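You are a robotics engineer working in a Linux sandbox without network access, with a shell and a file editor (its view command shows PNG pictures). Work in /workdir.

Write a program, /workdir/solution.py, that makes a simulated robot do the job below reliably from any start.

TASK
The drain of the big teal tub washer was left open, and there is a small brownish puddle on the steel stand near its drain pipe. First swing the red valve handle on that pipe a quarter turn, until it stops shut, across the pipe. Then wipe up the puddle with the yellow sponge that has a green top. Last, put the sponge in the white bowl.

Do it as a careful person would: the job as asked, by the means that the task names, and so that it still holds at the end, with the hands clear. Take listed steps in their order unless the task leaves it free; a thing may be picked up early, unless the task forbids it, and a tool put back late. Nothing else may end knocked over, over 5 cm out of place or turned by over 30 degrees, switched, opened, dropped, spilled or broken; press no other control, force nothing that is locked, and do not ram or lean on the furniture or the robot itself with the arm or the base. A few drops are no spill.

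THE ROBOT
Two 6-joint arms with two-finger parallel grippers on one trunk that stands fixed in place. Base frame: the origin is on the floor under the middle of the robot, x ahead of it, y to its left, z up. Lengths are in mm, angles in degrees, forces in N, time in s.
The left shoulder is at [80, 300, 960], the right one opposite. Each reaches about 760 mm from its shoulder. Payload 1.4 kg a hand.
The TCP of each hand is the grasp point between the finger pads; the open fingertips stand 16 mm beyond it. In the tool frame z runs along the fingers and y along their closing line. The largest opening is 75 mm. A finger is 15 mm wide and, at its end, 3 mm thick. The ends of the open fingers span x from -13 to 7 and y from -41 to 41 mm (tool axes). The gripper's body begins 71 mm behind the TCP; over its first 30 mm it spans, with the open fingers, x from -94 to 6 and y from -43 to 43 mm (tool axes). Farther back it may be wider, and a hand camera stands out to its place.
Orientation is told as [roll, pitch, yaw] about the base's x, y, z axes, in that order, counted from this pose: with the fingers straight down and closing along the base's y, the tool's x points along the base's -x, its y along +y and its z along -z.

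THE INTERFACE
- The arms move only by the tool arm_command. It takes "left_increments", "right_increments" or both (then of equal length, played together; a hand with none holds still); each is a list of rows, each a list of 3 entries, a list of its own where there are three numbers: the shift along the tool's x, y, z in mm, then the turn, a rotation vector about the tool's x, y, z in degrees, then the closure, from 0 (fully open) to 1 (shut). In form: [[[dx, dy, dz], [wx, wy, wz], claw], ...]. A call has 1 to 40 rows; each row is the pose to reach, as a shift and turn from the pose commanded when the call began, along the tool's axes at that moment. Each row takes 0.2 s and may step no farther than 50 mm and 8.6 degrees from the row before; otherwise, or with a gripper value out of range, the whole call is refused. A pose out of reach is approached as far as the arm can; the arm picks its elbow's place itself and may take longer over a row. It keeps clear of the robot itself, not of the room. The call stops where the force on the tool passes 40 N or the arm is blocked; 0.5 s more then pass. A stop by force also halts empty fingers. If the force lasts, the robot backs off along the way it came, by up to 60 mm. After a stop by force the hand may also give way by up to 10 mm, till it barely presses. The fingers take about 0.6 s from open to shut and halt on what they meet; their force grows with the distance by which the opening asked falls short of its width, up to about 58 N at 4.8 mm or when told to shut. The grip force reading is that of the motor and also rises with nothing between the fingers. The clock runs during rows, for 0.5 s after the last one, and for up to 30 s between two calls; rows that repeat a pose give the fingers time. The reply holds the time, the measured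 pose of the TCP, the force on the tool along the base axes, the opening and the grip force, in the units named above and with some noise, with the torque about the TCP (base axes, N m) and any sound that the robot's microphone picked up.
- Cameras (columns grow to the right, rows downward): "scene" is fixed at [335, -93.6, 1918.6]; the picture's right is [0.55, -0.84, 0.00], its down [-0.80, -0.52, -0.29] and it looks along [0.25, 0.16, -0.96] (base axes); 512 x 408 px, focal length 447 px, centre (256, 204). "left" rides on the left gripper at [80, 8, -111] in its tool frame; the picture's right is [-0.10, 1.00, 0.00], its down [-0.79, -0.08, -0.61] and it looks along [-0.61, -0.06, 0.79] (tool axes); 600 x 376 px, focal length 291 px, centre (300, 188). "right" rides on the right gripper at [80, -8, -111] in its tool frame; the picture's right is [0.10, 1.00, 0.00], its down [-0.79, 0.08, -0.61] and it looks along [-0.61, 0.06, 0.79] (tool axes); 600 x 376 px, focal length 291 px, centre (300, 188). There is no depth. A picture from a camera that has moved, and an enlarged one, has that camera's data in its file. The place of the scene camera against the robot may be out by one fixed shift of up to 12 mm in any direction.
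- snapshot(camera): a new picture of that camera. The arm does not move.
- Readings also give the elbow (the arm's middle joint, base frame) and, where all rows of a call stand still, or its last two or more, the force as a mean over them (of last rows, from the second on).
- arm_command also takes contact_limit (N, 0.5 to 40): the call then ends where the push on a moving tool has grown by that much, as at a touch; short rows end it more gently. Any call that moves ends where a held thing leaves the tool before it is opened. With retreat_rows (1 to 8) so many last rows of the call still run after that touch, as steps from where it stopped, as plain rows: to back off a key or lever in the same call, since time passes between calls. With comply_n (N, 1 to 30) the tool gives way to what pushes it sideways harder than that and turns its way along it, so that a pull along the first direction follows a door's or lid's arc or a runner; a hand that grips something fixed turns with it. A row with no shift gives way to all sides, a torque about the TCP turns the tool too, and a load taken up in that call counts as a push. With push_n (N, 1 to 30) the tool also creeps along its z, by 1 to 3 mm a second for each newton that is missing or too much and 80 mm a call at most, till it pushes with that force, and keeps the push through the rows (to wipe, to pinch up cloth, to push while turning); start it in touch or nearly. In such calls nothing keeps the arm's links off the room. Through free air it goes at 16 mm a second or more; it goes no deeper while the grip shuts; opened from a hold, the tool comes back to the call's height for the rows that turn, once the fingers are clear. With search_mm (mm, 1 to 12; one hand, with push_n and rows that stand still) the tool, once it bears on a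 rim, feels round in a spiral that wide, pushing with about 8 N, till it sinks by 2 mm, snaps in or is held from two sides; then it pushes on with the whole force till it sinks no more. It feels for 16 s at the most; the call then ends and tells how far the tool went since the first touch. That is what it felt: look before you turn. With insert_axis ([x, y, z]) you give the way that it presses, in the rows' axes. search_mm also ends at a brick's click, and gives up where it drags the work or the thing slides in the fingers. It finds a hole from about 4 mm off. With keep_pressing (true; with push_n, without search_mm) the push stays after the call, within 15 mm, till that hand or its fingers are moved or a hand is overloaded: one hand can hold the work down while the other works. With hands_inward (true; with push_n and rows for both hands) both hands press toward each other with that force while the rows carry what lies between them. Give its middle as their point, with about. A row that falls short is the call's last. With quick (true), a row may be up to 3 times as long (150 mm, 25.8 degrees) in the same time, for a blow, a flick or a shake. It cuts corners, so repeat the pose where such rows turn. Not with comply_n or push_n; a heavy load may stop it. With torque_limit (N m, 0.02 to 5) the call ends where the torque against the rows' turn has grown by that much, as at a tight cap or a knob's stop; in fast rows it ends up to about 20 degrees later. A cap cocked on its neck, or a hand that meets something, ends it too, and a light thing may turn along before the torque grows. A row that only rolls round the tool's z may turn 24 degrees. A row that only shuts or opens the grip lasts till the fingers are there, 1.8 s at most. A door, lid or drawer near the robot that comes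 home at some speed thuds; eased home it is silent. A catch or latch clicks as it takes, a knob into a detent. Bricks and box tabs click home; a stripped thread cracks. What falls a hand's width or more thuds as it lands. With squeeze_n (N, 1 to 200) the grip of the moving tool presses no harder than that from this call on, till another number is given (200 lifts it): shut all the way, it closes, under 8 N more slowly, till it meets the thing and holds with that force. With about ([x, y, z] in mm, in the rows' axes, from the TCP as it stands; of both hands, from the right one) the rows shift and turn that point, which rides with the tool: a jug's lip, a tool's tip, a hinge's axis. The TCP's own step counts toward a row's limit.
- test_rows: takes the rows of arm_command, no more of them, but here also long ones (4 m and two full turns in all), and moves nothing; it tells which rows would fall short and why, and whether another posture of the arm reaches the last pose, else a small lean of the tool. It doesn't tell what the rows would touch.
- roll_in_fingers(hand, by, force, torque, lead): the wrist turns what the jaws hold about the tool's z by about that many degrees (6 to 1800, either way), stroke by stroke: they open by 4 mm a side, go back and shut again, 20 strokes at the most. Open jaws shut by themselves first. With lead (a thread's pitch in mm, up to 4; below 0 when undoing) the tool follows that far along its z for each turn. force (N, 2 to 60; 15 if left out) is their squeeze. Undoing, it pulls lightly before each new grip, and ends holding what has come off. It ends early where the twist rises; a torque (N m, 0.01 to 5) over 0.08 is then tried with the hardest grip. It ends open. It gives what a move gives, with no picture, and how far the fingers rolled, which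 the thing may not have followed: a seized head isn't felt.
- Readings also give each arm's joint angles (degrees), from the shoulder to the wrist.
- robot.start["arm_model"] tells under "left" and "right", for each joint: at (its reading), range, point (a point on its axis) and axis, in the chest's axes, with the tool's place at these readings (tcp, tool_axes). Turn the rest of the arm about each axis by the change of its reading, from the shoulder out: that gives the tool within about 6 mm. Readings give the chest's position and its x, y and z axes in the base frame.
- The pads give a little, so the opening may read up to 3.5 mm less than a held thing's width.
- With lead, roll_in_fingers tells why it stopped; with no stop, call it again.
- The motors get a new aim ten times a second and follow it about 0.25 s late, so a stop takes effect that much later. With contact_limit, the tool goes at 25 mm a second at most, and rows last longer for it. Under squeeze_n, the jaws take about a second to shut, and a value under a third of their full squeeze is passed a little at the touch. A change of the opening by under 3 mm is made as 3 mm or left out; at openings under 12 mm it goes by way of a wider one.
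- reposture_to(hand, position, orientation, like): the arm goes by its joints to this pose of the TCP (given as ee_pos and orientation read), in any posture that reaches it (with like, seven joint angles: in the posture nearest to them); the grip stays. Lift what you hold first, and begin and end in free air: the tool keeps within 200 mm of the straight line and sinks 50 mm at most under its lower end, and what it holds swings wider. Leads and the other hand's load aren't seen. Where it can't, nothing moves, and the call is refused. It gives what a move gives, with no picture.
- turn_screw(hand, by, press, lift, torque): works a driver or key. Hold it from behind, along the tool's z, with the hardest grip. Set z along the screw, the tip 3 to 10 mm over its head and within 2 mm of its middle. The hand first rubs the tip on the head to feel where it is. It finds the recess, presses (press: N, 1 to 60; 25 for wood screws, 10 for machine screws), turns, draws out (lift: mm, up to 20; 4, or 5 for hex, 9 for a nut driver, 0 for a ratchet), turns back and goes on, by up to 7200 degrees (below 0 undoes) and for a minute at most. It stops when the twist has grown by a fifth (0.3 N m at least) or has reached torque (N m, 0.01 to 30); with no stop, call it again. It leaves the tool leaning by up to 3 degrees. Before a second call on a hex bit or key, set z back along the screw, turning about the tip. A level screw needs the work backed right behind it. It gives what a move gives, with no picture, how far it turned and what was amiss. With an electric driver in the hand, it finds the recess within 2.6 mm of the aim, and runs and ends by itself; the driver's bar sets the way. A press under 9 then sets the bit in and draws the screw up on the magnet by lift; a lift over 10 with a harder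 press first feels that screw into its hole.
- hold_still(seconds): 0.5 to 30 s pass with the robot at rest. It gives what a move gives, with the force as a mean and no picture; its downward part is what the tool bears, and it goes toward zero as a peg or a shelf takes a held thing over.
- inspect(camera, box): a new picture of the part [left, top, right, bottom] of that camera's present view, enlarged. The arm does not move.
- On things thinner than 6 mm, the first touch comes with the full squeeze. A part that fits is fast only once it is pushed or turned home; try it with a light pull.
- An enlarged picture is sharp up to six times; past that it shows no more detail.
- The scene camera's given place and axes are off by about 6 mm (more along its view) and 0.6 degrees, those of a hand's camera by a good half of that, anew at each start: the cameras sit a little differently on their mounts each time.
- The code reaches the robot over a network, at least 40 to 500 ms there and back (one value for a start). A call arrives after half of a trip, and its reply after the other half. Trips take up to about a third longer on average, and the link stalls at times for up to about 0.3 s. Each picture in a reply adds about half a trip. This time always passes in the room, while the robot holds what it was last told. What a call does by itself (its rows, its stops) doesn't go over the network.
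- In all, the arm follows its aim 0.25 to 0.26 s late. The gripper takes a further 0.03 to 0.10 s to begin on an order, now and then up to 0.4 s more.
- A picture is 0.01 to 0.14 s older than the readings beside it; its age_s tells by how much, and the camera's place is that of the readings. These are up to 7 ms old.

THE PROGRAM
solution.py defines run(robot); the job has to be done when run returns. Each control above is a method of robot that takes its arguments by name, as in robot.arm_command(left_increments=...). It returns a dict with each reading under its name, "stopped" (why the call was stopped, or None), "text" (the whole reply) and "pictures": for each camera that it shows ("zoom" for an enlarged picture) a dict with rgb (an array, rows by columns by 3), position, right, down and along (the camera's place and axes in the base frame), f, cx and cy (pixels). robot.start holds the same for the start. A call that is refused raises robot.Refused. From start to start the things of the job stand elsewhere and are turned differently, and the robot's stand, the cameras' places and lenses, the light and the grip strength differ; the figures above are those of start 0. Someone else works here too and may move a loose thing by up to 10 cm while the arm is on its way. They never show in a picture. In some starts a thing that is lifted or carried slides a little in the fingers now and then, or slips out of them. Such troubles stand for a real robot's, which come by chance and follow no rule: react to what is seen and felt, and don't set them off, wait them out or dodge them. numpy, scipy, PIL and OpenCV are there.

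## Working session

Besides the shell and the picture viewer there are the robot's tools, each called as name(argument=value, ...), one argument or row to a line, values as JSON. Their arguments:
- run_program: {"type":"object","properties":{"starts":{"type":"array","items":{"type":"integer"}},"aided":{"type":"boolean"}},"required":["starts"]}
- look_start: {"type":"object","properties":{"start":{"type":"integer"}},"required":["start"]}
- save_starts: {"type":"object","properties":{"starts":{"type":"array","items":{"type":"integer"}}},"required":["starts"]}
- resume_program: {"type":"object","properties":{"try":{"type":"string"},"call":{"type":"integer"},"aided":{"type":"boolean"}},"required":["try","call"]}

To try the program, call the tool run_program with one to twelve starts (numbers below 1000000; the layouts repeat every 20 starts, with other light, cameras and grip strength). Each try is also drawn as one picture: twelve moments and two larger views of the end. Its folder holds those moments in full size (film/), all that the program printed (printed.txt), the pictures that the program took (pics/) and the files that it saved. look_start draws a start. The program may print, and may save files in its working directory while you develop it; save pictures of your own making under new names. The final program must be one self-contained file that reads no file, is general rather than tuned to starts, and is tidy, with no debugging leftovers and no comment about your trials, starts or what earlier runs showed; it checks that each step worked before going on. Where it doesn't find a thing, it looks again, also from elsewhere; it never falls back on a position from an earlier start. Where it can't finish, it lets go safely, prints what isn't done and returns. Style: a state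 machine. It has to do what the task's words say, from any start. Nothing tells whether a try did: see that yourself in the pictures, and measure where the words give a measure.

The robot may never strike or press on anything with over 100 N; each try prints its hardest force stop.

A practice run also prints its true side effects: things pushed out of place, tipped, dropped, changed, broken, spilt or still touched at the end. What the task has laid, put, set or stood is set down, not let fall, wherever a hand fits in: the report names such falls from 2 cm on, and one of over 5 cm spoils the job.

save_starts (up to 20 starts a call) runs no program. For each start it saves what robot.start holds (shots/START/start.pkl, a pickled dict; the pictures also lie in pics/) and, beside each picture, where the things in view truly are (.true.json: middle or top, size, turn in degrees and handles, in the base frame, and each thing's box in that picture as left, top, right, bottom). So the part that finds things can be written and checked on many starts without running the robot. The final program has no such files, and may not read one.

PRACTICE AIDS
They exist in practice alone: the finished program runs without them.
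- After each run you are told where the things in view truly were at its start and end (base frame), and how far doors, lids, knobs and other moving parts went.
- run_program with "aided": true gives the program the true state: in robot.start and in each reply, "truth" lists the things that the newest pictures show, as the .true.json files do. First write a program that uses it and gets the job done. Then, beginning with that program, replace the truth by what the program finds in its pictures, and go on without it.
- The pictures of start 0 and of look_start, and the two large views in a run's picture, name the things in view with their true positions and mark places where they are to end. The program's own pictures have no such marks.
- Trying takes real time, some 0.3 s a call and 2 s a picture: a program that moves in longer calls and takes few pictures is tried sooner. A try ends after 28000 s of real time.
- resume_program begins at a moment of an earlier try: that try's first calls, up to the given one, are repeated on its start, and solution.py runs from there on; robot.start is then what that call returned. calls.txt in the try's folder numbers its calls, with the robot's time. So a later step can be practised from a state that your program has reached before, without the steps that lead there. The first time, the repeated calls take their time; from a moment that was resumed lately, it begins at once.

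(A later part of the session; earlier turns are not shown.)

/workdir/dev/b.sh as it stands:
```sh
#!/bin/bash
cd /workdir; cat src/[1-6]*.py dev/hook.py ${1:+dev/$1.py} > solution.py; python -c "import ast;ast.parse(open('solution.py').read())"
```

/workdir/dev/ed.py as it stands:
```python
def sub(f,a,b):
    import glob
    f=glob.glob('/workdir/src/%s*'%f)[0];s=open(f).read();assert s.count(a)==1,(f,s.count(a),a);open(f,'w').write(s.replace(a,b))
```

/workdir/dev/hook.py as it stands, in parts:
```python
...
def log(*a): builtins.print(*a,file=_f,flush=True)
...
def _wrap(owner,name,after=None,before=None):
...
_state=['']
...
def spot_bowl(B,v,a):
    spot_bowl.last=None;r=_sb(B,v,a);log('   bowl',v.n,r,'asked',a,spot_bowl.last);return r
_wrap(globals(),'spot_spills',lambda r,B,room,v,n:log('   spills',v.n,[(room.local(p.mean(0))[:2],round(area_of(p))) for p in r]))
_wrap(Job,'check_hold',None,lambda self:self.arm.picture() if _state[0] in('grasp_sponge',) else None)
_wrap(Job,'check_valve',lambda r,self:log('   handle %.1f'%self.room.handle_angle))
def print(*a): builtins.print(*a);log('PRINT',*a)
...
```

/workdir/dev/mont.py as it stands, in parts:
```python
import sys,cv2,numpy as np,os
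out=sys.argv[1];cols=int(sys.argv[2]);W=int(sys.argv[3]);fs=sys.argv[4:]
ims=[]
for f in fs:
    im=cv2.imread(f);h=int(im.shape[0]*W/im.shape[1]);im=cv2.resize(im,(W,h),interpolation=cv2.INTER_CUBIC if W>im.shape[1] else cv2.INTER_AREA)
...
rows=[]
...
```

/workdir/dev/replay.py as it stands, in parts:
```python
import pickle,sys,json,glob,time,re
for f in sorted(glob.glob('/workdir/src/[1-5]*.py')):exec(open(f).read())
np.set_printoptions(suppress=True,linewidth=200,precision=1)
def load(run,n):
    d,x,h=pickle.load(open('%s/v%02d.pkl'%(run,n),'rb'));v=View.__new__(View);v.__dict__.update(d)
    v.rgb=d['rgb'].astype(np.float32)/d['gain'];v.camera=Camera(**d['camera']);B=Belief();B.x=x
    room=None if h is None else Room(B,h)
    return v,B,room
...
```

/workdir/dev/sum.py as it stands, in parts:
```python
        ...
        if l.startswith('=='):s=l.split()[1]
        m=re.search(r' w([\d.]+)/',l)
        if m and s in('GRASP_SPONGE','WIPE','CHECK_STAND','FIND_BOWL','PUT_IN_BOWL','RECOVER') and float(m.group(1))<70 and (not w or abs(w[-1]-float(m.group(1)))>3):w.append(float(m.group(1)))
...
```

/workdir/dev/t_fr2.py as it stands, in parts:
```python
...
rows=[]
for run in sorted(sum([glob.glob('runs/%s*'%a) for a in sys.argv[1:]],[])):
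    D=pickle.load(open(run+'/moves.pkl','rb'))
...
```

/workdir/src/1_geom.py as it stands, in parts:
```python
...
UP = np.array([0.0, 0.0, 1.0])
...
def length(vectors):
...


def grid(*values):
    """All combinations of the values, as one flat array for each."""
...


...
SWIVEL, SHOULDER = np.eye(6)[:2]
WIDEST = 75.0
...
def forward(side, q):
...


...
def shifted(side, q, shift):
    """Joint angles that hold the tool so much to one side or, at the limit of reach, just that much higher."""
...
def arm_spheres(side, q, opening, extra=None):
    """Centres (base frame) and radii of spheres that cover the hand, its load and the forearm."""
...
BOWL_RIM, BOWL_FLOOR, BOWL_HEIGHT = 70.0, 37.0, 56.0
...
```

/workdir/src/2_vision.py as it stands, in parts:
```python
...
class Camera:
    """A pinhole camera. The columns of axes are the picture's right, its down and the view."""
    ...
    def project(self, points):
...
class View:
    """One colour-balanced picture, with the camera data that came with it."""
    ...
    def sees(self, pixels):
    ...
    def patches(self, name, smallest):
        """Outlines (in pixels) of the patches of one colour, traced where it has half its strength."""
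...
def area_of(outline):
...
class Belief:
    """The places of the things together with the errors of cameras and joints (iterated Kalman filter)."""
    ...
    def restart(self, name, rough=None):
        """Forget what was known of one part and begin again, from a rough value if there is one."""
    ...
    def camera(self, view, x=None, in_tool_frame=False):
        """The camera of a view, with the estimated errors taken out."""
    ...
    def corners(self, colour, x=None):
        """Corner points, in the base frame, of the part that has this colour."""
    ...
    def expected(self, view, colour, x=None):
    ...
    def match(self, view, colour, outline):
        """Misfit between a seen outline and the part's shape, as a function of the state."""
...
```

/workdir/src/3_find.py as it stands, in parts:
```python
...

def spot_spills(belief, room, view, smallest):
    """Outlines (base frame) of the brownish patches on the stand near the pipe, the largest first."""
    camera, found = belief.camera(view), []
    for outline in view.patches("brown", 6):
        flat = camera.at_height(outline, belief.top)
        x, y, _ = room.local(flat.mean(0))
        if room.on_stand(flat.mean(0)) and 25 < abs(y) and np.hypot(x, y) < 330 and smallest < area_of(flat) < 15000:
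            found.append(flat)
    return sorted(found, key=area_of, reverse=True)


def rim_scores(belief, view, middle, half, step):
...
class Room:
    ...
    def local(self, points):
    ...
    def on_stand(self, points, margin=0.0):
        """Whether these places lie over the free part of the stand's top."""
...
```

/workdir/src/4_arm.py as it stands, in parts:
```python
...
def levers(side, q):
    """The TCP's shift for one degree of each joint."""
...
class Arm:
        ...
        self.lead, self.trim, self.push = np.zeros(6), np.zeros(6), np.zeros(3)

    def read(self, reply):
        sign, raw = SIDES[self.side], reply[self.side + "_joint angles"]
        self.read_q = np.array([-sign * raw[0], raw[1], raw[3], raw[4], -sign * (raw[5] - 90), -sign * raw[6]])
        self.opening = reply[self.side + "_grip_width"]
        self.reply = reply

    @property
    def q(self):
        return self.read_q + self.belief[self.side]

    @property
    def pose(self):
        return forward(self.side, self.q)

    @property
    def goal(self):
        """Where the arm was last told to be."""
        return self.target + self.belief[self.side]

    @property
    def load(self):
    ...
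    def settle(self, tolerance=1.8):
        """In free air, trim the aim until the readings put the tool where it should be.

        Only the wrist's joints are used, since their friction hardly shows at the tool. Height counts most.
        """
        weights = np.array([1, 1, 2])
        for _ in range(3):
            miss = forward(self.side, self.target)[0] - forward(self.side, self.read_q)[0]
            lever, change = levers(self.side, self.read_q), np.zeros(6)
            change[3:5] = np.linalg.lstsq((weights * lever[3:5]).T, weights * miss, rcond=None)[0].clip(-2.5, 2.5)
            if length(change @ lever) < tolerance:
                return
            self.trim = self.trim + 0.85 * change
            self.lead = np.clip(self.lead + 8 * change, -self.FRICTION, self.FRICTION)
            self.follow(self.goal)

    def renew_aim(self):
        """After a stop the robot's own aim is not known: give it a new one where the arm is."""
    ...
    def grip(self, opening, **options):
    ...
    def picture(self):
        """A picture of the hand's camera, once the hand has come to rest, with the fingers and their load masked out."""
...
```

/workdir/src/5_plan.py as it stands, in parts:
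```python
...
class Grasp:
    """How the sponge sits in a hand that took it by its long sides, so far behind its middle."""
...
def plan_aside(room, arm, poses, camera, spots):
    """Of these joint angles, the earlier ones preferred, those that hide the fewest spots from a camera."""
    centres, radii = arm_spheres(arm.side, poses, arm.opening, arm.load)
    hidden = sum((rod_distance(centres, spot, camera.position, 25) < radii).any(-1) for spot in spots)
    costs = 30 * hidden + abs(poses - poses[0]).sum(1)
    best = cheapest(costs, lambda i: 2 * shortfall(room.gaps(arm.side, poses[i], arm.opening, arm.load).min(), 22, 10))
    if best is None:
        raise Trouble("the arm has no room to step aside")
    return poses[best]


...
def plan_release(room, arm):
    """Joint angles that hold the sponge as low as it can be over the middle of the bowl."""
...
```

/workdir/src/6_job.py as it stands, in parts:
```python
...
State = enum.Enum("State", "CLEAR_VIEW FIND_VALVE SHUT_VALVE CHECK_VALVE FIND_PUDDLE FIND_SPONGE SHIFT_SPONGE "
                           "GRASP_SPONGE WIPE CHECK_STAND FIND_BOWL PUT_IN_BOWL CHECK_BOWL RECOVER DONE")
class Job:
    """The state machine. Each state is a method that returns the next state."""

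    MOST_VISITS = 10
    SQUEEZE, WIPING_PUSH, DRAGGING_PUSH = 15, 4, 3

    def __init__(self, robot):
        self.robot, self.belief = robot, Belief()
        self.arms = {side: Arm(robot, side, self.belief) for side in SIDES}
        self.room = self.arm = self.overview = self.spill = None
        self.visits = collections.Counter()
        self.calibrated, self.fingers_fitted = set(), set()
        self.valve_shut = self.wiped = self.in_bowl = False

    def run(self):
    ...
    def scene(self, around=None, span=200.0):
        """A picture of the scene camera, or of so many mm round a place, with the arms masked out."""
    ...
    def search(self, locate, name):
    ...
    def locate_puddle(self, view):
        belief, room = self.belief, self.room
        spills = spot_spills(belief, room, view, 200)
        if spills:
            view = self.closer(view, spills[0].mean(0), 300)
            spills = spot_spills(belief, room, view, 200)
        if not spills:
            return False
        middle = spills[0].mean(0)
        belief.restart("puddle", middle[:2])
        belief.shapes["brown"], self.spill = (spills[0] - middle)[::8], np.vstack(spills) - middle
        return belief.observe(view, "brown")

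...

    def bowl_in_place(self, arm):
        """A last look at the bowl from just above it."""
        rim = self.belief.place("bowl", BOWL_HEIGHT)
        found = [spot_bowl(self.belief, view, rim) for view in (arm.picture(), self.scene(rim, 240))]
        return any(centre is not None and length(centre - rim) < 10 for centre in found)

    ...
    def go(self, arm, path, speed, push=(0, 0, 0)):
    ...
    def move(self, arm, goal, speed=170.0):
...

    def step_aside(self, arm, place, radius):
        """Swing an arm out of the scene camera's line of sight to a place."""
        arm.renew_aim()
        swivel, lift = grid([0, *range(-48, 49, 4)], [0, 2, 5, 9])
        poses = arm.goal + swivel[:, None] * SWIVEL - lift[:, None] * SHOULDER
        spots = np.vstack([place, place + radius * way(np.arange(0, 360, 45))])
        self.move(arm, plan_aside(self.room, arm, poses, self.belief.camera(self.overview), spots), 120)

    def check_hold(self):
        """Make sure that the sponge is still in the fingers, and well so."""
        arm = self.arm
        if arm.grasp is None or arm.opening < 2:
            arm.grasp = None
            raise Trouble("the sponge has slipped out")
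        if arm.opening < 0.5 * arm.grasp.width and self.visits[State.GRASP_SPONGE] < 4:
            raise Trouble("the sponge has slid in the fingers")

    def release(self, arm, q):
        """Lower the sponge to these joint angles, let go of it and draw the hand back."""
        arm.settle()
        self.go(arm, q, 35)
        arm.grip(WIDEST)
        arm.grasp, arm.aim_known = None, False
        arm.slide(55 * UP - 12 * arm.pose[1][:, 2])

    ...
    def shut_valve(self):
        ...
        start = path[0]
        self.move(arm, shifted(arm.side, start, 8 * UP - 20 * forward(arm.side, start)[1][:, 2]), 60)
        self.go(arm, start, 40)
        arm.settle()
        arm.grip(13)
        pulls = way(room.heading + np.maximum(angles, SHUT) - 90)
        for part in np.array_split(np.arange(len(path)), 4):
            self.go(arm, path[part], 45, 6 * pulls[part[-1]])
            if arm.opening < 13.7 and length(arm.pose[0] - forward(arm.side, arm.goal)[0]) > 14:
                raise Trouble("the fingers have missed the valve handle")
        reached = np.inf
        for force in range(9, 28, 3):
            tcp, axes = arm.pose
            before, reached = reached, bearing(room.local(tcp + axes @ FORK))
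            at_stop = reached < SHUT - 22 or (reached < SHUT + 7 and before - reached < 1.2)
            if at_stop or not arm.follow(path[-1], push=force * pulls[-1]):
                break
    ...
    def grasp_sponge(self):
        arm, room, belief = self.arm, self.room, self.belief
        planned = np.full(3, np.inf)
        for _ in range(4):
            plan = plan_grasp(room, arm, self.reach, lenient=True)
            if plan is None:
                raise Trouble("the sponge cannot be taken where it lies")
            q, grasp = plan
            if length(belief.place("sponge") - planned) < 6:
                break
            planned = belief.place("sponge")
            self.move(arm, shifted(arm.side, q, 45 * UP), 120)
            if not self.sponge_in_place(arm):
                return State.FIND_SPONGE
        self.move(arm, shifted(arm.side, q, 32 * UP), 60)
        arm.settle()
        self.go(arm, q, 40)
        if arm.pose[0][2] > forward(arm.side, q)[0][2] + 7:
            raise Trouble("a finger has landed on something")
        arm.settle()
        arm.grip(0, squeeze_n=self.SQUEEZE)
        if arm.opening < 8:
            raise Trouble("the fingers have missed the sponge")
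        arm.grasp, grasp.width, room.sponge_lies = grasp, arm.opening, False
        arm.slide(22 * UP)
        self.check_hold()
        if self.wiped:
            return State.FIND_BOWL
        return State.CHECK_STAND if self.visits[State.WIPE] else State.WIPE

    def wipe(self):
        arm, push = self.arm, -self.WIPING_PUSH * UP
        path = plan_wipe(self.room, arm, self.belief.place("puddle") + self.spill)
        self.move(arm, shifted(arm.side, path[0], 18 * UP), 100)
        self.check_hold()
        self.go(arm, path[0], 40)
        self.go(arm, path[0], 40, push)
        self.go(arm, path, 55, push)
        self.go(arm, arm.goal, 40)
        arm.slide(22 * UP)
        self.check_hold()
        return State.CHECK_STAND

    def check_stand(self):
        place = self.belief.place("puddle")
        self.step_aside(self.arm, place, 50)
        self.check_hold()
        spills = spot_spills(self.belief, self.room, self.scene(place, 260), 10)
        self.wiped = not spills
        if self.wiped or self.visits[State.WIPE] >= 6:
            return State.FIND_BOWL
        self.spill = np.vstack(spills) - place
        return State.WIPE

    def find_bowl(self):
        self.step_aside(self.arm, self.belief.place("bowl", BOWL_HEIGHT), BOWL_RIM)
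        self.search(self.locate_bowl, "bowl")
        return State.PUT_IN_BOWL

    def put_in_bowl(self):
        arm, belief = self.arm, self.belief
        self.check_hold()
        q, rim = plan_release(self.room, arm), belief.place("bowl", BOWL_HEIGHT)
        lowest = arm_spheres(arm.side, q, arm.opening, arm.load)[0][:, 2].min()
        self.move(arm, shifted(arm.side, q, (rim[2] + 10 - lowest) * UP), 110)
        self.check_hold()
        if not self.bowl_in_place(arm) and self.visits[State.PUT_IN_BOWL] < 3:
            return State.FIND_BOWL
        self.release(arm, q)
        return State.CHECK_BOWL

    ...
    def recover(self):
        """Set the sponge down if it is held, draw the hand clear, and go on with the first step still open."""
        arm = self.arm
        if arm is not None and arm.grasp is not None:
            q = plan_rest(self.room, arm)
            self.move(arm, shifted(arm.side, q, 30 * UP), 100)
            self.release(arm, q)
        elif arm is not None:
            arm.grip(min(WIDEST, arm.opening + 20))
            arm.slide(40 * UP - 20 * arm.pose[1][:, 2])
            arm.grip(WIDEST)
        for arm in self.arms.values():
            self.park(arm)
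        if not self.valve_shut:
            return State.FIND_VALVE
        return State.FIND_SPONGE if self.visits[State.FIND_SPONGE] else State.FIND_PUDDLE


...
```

```bash
cd /workdir && grep -rhoi ".\{60\}left the.\{60\}" runs/*/log.txt runs/*/printed.txt runs/*/calls.txt 2>/dev/null | sort | uniq -c | head; grep -h '!!' runs/*/log.txt | cut -c1-170 | sed 's/[0-9.]\+/N/g' | sort | uniq -c | sort -rn | head -20; head -5 runs/017_start3/calls.txt | cut -c1-200; cat dev/e12.py | head -40
```

```text
      2    !! right stopped in row N (right hand): the arm was blocked (hand on something outside); the commanded pose is now the measured one []
      1    !! right stopped in row N (right hand): the held thing left the tool; the commanded pose is now the measured one []
      1    !! right stopped in row N (right hand): the force on the tool passed its limit at N N (the readings are from after the stop); the commanded pose is now the measured o
      1    !! right None ["right hand out of reach, approached as far as the arm can: row N (row N: the arm can't take that pose from this posture; short by N mm and N degree
      1    !! left stopped in row N (left hand): the held thing left the tool; the commanded pose is now the measured one []
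1 0.8 s reposture_to
2 2.5 s arm_command
3 4.9 s arm_command
4 5.7 s reposture_to
5 7.4 s arm_command
def exp(self):
    self.search(self.locate_valve, "valve")
    for arm in self.arms.values():self.park(arm)
    view=self.scene()
    for locate in (self.locate_sponge, self.locate_bowl, self.locate_puddle):locate(view)
    _state[0]='exp';B=self.belief
    pickle.dump(thing(self.robot.start,'sponge'),open('sp.pkl','wb'))
    for arm in self.arms.values():
        if radius_of(B.place('puddle'),arm.side)>850:continue
        for name,h,vp in (('valve',62,(260,0,-20)),('puddle',0,(400,-10,20)),('valve',62,(130,-20,20)),('puddle',0,(130,20,0)),('puddle',0,(130,-30,30)),('sponge',15,(300,0,0)),('sponge',15,(130,25,-20)),('sponge',15,(80,-25,20))):
            g=plan_look(self.room,arm,B.place(name,h),*vp)
            if g is None:continue
            self.move(arm,g);v=self.picture(arm)
            B.observe(v,'red');B.observe(v,'brown');B.observe(v,'green','yellow');log('   est',B[arm.side]);flush()
        self.park(arm)
    return State.DONE
Job.find_valve=exp
```

```bash
cd /workdir && python - <<'E'
import glob,re,numpy as np
for d in sorted(glob.glob('runs/01[2-7]_start*')):
    try:L=open(d+'/log.txt').read().split('\n')
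    except: continue
    st='';P=[];B=[]
    for l in L:
        if l.startswith('=='):st=l.split()[1]
        m=re.search(r'sp \[([^\]]*)\]',l)
        if m and st in('CLEAR_VIEW','FIND_PUDDLE','FIND_SPONGE'):P.append(np.array(m.group(1).split(),float))
        m=re.match(r'   bowl \d+ \[([^\]]*)\]',l)
        if m:B.append(np.array(m.group(1).split(),float))
    if P and B:print(d[5:],'sponge moved %.0f'%np.linalg.norm(P[-1]-P[0]),'bowl %.0f'%np.linalg.norm((B[-1]-B[0])[:2]),'SH' if any('SHIFT' in l for l in L) else '')
E
```

```text
012_start0 sponge moved 0 bowl 14 
012_start3 sponge moved 0 bowl 30 
012_start6 sponge moved 0 bowl 13 
012_start7 sponge moved 17 bowl 2 SH
013_start0 sponge moved 0 bowl 7 
013_start1 sponge moved 0 bowl 11 
013_start12 sponge moved 0 bowl 26 
013_start17 sponge moved 0 bowl 18 
013_start3 sponge moved 0 bowl 17 
013_start4 sponge moved 19 bowl 22 SH
013_start5 sponge moved 146 bowl 12 SH
013_start9 sponge moved 36 bowl 19 SH
016_start20 sponge moved 0 bowl 0 
016_start22 sponge moved 0 bowl 0 
016_start24 sponge moved 0 bowl 0 
016_start25 sponge moved 0 bowl 0 
016_start27 sponge moved 0 bowl 0 
016_start28 sponge moved 0 bowl 0 
016_start3 sponge moved 0 bowl 0 
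016_start33 sponge moved 0 bowl 0 
016_start35 sponge moved 0 bowl 0 
016_start36 sponge moved 0 bowl 0 
017_start10 sponge moved 0 bowl 24 
017_start11 sponge moved 36 bowl 5 SH
017_start13 sponge moved 0 bowl 3 
017_start14 sponge moved 1 bowl 9 SH
017_start15 sponge moved 0 bowl 19 
017_start16 sponge moved 0 bowl 16 
017_start18 sponge moved 0 bowl 8 
017_start19 sponge moved 0 bowl 3 
017_start2 sponge moved 0 bowl 9 
017_start24 sponge moved 16 bowl 20 SH
017_start3 sponge moved 0 bowl 9 
017_start8 sponge moved 0 bowl 7 
```

```bash
cd /workdir && cp -r src src_old3 && python - <<'E'
exec(open('dev/ed.py').read())
sub(3,'''        x, y, _ = room.local(flat.mean(0))
        if room.on_stand(flat.mean(0)) and 25 < abs(y) and np.hypot(x, y) < 330 and smallest < area_of(flat) < 15000:
            found.append(flat)
    return sorted(found, key=area_of, reverse=True)
''','''        x, y, _ = room.local(flat.mean(0))
        near_pipe = room.on_stand(flat.mean(0)) and 25 < abs(y) and np.hypot(x, y) < 330
        if near_pipe and smallest < area_of(flat) < 15000 and view.sees(outline).mean() > 0.5:
            found.append(flat)
    return sorted(found, key=area_of, reverse=True)
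''')
sub(6,'''        middle = spills[0].mean(0)
        belief.restart("puddle", middle[:2])
        belief.shapes["brown"], self.spill = (spills[0] - middle)[::8], np.vstack(spills) - middle
''','''        middle = spills[0].mean(0)
        belief.restart("puddle", middle[:2])
        belief.shapes["brown"] = self.spill = (spills[0] - middle)[::8]
''')
sub(6,'''        place = self.belief.place("puddle")
        self.step_aside(self.arm, place, 50)
        self.check_hold()
        spills = spot_spills(self.belief, self.room, self.scene(place, 260), 10)
        self.wiped = not spills
        if self.wiped or self.visits[State.WIPE] >= 6:
            return State.FIND_BOWL
        self.spill = np.vstack(spills) - place
        return State.WIPE
''','''        """Look for what is left of the puddle; a part that cannot be seen counts as left."""
        belief, place = self.belief, self.belief.place("puddle")
        radius = length(belief.shapes["brown"]).max()
        self.step_aside(self.arm, place, radius + 10)
        self.check_hold()
        view, outline = self.scene(place, 260), belief.corners("brown")
        spills = [spill for spill in spot_spills(belief, self.room, view, 10) if length(spill - place).min() < radius + 20]
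        left = np.vstack(spills + [outline[~view.sees(belief.expected(view, "brown"))]])
        self.wiped = not len(left)
        if self.wiped or self.visits[State.WIPE] >= 6:
            return State.FIND_BOWL
        self.spill = left - place
        return State.WIPE
''')
sub(6,'''    def step_aside(self, arm, place, radius):
        """Swing an arm out of the scene camera's line of sight to a place."""
        arm.renew_aim()
        swivel, lift = grid([0, *range(-48, 49, 4)], [0, 2, 5, 9])
        poses = arm.goal + swivel[:, None] * SWIVEL - lift[:, None] * SHOULDER
''','''    def raised(self, arm, q, height):
        """Joint angles lifted, if need be, until the hand and its load are so high over the stand."""
        centres, radii = arm_spheres(arm.side, q, arm.opening, arm.load)
        return shifted(arm.side, q, max(0, self.belief.top + height - (centres[:, 2] - radii).min()) * UP)

    def step_aside(self, arm, place, radius, height=0):
        """Swing an arm out of the scene camera's line of sight to a place."""
        arm.renew_aim()
        swivel, lift = grid([0, *range(-48, 49, 4)], [0, 2, 5, 9])
        poses = self.raised(arm, arm.goal, height) + swivel[:, None] * SWIVEL - lift[:, None] * SHOULDER
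''')
sub(6,'''        self.step_aside(self.arm, self.belief.place("bowl", BOWL_HEIGHT), BOWL_RIM)
''','''        self.step_aside(self.arm, self.belief.place("bowl", BOWL_HEIGHT), BOWL_RIM, self.CARRYING_HEIGHT)
''')
sub(6,'''        arm, belief = self.arm, self.belief
        self.check_hold()
        q, rim = plan_release(self.room, arm), belief.place("bowl", BOWL_HEIGHT)
        lowest = arm_spheres(arm.side, q, arm.opening, arm.load)[0][:, 2].min()
        self.move(arm, shifted(arm.side, q, (rim[2] + 10 - lowest) * UP), 110)
''','''        arm = self.arm
        self.check_hold()
        q = plan_release(self.room, arm)
        self.move(arm, self.raised(arm, q, self.CARRYING_HEIGHT), 110)
''')
sub(6,'''    SQUEEZE, WIPING_PUSH, DRAGGING_PUSH = 15, 4, 3
''','''    SQUEEZE, WIPING_PUSH, DRAGGING_PUSH = 15, 4, 3
    CARRYING_HEIGHT = BOWL_HEIGHT + 22
''')
sub(6,'''        arm.settle()
        self.go(arm, q, 35)
        arm.grip(WIDEST)
''','''        self.go(arm, q, 35)
        arm.grip(WIDEST)
''')
sub(5,'''    costs = 30 * hidden + abs(poses - poses[0]).sum(1)
''','''    costs = 30 * hidden + abs(poses - poses[0]).sum(1)
    if arm.grasp is not None:
        costs += 60 * ~room.on_stand(forward(arm.side, poses)[0], 45)
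''')
E
python dev/mont.py /tmp/m.png 4 480 $(for d in runs/017_start*; do ls $d/d*grasp_sponge_left.jpg | tail -1; done)
```

```text
(no output)
```

View /tmp/m.png

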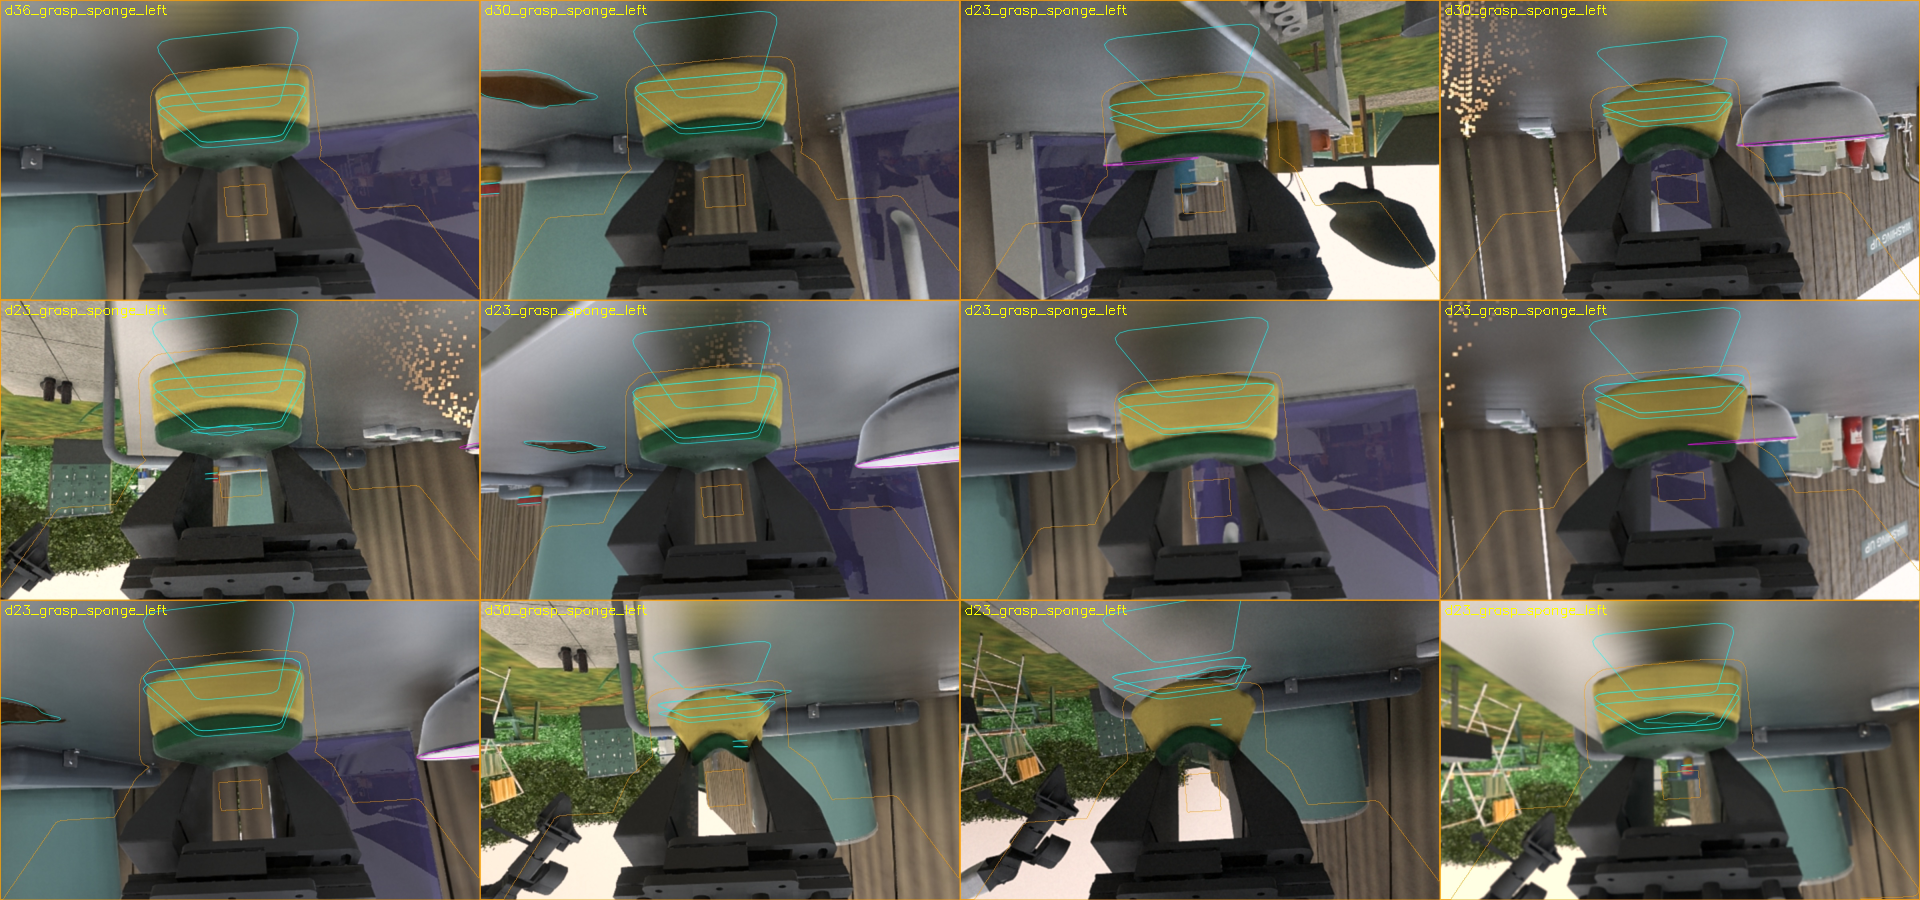

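```bash
cd /workdir && cat dev/replay.py | head -40; cat > dev/t_hold.py <<'E'
import glob,pickle,re,sys
for f in sorted(glob.glob('src/[1-5]*.py')):exec(open(f).read())
np.set_printoptions(suppress=True,linewidth=200,precision=0)
def load(p):
    d,x,h=pickle.load(open(p,'rb'));v=View.__new__(View);v.__dict__.update(d);c=Camera.__new__(Camera);c.__dict__.update(d['camera']);v.camera=c;v.rgb=np.float32(d['rgb'])/d['gain'];B=Belief();B.x=x;return v,B
for run in sorted(glob.glob('runs/%s*'%sys.argv[1])):
    L=open(run+'/log.txt').read().split('\n');g=None;held=False;out=''
    for l in L:
        m=re.search(r'plan_grasp .*array\(\[([^\]]*)\]\), array\(\[([^\]]*)\]',l)
        if m:
            f=np.array(m.group(1).split(','),float);q=np.array(m.group(2).split(','),float);R=forward('left',q)[1]
            g=Grasp(np.degrees(np.arccos(-R[2,2])),f[0],-f[2])
        m=re.search(r' w([\d.]+)/',l)
        if m:held=float(m.group(1))<60
        m=re.match(r'   pic (\d+) (grasp_sponge|put_in_bowl|wipe)_(left|right)',l)
        if m and held:
            v,B=load(run+'/v%02d.pkl'%int(m.group(1)));cam=B.camera(v,in_tool_frame=True);px=cam.project(g.spheres[:,:3])
            box=lambda p:np.r_[p.min(0),p.max(0)]
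            o=[p for p in v.patches('yellow',300)];o=min(o,key=lambda p:length(p.mean(0)-px.mean(0)))
            out+=' | b%.0f %s %s a%.0f'%(f[0],box(o)-box(px),o.mean(0)-px.mean(0),area_of(o)/100)
    print(run[5:],out)
E
python dev/t_hold.py 017
```

```text
import pickle,sys,json,glob,time,re
for f in sorted(glob.glob('/workdir/src/[1-5]*.py')):exec(open(f).read())
np.set_printoptions(suppress=True,linewidth=200,precision=1)
def load(run,n):
    d,x,h=pickle.load(open('%s/v%02d.pkl'%(run,n),'rb'));v=View.__new__(View);v.__dict__.update(d)
    v.rgb=d['rgb'].astype(np.float32)/d['gain'];v.camera=Camera(**d['camera']);B=Belief();B.x=x
    room=None if h is None else Room(B,h)
    return v,B,room
def views(run,pat):
    return [int(re.search(r'/d(\d+)_',f).group(1)) for f in sorted(glob.glob('%s/d*%s*.jpg'%(run,pat)))]
017_start10  | b-0 [-10. -12.  -0. -45.] [ -9. -49.] a125 | b-0 [-11. -13.  -2. -46.] [-10. -49.] a124
017_start11  | b-0 [ -5.  -8.  -4. -38.] [ -9. -43.] a124 | b-0 [ -1.  -8.  -1. -39.] [ -6. -44.] a124
017_start13  | b-0 [ -5. -13.   1. -33.] [ -8. -34.] a138 | b-0 [ -2. -11.   7. -31.] [ -5. -32.] a140
017_start14  | b16 [  0. -15.   1. -25.] [ -7. -28.] a91 | b16 [ -2. -15.  -2. -24.] [ -9. -27.] a93
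017_start15  | b-0 [ -3.  -4.  -0. -46.] [ -9. -45.] a129 | b-0 [ -8.  -7.  -5. -47.] [-13. -48.] a128
017_start16  | b-0 [ -6.  -9.  -3. -46.] [-10. -47.] a115 | b-0 [ -8. -10.  -4. -47.] [-11. -48.] a115
017_start18  | b-0 [-11. -12.   1. -30.] [ -7. -37.] a140 | b-0 [-10. -12.   0. -29.] [ -7. -37.] a141
017_start19  | b4 [  1.  -5.   5. -22.] [ -4. -24.] a126 | b4 [  1.  -6.   4. -23.] [ -4. -25.] a128
017_start2  | b-0 [ -7.  -3.  -2. -46.] [-11. -46.] a128 | b-0 [ -9.  -5.  -4. -48.] [-12. -48.] a128
017_start24  | b28 [  8.  -5. -10. -16.] [ -4. -15.] a65 | b28 [ 11.  15.  -7. -14.] [-1. -7.] a45 | b28 [ 11.  -6.  -7. -16.] [ -1. -15.] a65
017_start3  | b28 [ -4. -19.   0. -18.] [-10. -23.] a86 | b28 [ -6. -18.   1. -17.] [ -8. -24.] a88 | b28 [ -6. -17.   0. -15.] [ -8. -22.] a88
017_start8  | b-0 [ -6. -12.  -1. -36.] [-10. -43.] a118 | b-0 [ -5. -12.  -3. -36.] [-10. -43.] a119
```

```bash
cd /workdir && python - <<'E'
exec(open('dev/ed.py').read())
sub(3,'''def spot_spills(''','''def shows_load(belief, view, load):
    """Whether a hand's picture shows the sides and the foot of the held sponge where the grasp has them."""
    def edges(pixels):
        return np.r_[pixels.min(0), pixels[:, 0].max()]
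    expected = edges(belief.camera(view, in_tool_frame=True).project(load[:, :3]))
    return any(abs(edges(outline) - expected).max() < 38 for outline in view.patches("yellow", 1500))


def spot_spills(''')
sub(4,'''    @property
    def load(self):''','''    @property
    def miss(self):
        """From where the tool is to where it should be."""
        return forward(self.side, self.target)[0] - forward(self.side, self.read_q)[0]

    @property
    def load(self):''')
sub(4,'''            miss = forward(self.side, self.target)[0] - forward(self.side, self.read_q)[0]
            lever, change = levers(self.side, self.read_q), np.zeros(6)
            change[3:5] = np.linalg.lstsq((weights * lever[3:5]).T, weights * miss, rcond=None)[0].clip(-2.5, 2.5)
''','''            lever, change = levers(self.side, self.read_q), np.zeros(6)
            change[3:5] = np.linalg.lstsq((weights * lever[3:5]).T, weights * self.miss, rcond=None)[0].clip(-2.5, 2.5)
''')
sub(6,'''            if arm.opening < 13.7 and length(arm.pose[0] - forward(arm.side, arm.goal)[0]) > 14:''','''            if arm.opening < 13.7 and length(arm.miss) > 14:''')
sub(6,'''        if arm.pose[0][2] > forward(arm.side, q)[0][2] + 7:''','''        if arm.miss[2] < -7:''')
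sub(6,'''    def bowl_in_place(self, arm):
        """A last look at the bowl from just above it."""
        rim = self.belief.place("bowl", BOWL_HEIGHT)
        found = [spot_bowl(self.belief, view, rim) for view in (arm.picture(), self.scene(rim, 240))]
''','''    def bowl_in_place(self, hand_view):
        """A last look at the bowl from just above it."""
        rim = self.belief.place("bowl", BOWL_HEIGHT)
        found = [spot_bowl(self.belief, view, rim) for view in (hand_view, self.scene(rim, 240))]
''')
sub(6,'''    def check_hold(self):
        """Make sure that the sponge is still in the fingers, and well so."""
''','''    def check_hold(self, view=None):
        """Make sure that the sponge is still in the fingers, and well so: by feel, and in the hand's picture if given."""
''')
sub(6,'''        if arm.opening < 0.5 * arm.grasp.width and self.visits[State.GRASP_SPONGE] < 4:
''','''        slid = arm.opening < 0.5 * arm.grasp.width or not (view is None or shows_load(self.belief, view, arm.load))
        if slid and self.visits[State.GRASP_SPONGE] < 4:
''')
sub(6,'''    def release(self, arm, q):
        """Lower the sponge to these joint angles, let go of it and draw the hand back."""
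        self.go(arm, q, 35)
''','''    def release(self, arm):
        """Let go of the sponge and draw the hand back."""
''')
sub(6,'''        self.move(arm, shifted(arm.side, path[0], 18 * UP), 100)
        self.check_hold()
''','''        self.move(arm, shifted(arm.side, path[0], 18 * UP), 100)
        self.check_hold(arm.picture())
''')
sub(6,'''        self.move(arm, self.raised(arm, q, self.CARRYING_HEIGHT), 110)
        self.check_hold()
        if not self.bowl_in_place(arm) and self.visits[State.PUT_IN_BOWL] < 3:
            return State.FIND_BOWL
        self.release(arm, q)
''','''        self.move(arm, self.raised(arm, q, self.CARRYING_HEIGHT), 110)
        view = arm.picture()
        self.check_hold(view)
        if not self.bowl_in_place(view) and self.visits[State.PUT_IN_BOWL] < 3:
            return State.FIND_BOWL
        self.go(arm, q, 35)
        if arm.miss[2] < -14 and self.visits[State.PUT_IN_BOWL] < 5:
            print("The sponge has caught on the bowl's rim.")
            self.go(arm, self.raised(arm, q, self.CARRYING_HEIGHT), 50)
            return State.FIND_BOWL
        if arm.miss[2] < -4:
            arm.settle(tolerance=4)
        self.release(arm)
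''')
sub(6,'''            self.move(arm, shifted(arm.side, q, 30 * UP), 100)
            self.release(arm, q)
''','''            self.move(arm, shifted(arm.side, q, 30 * UP), 100)
            self.go(arm, q, 35)
            self.release(arm)
''')
s=open('dev/hook.py').read()
s=s.replace("_wrap(Job,'check_hold',None,lambda self:self.arm.picture() if _state[0] in('grasp_sponge',) else None)\n","_wrap(globals(),'shows_load',lambda r,B,v,l:log('   load',v.n,r))\n")
open('dev/hook.py','w').write(s)
E
dev/b.sh
```

```text
(no output)
```

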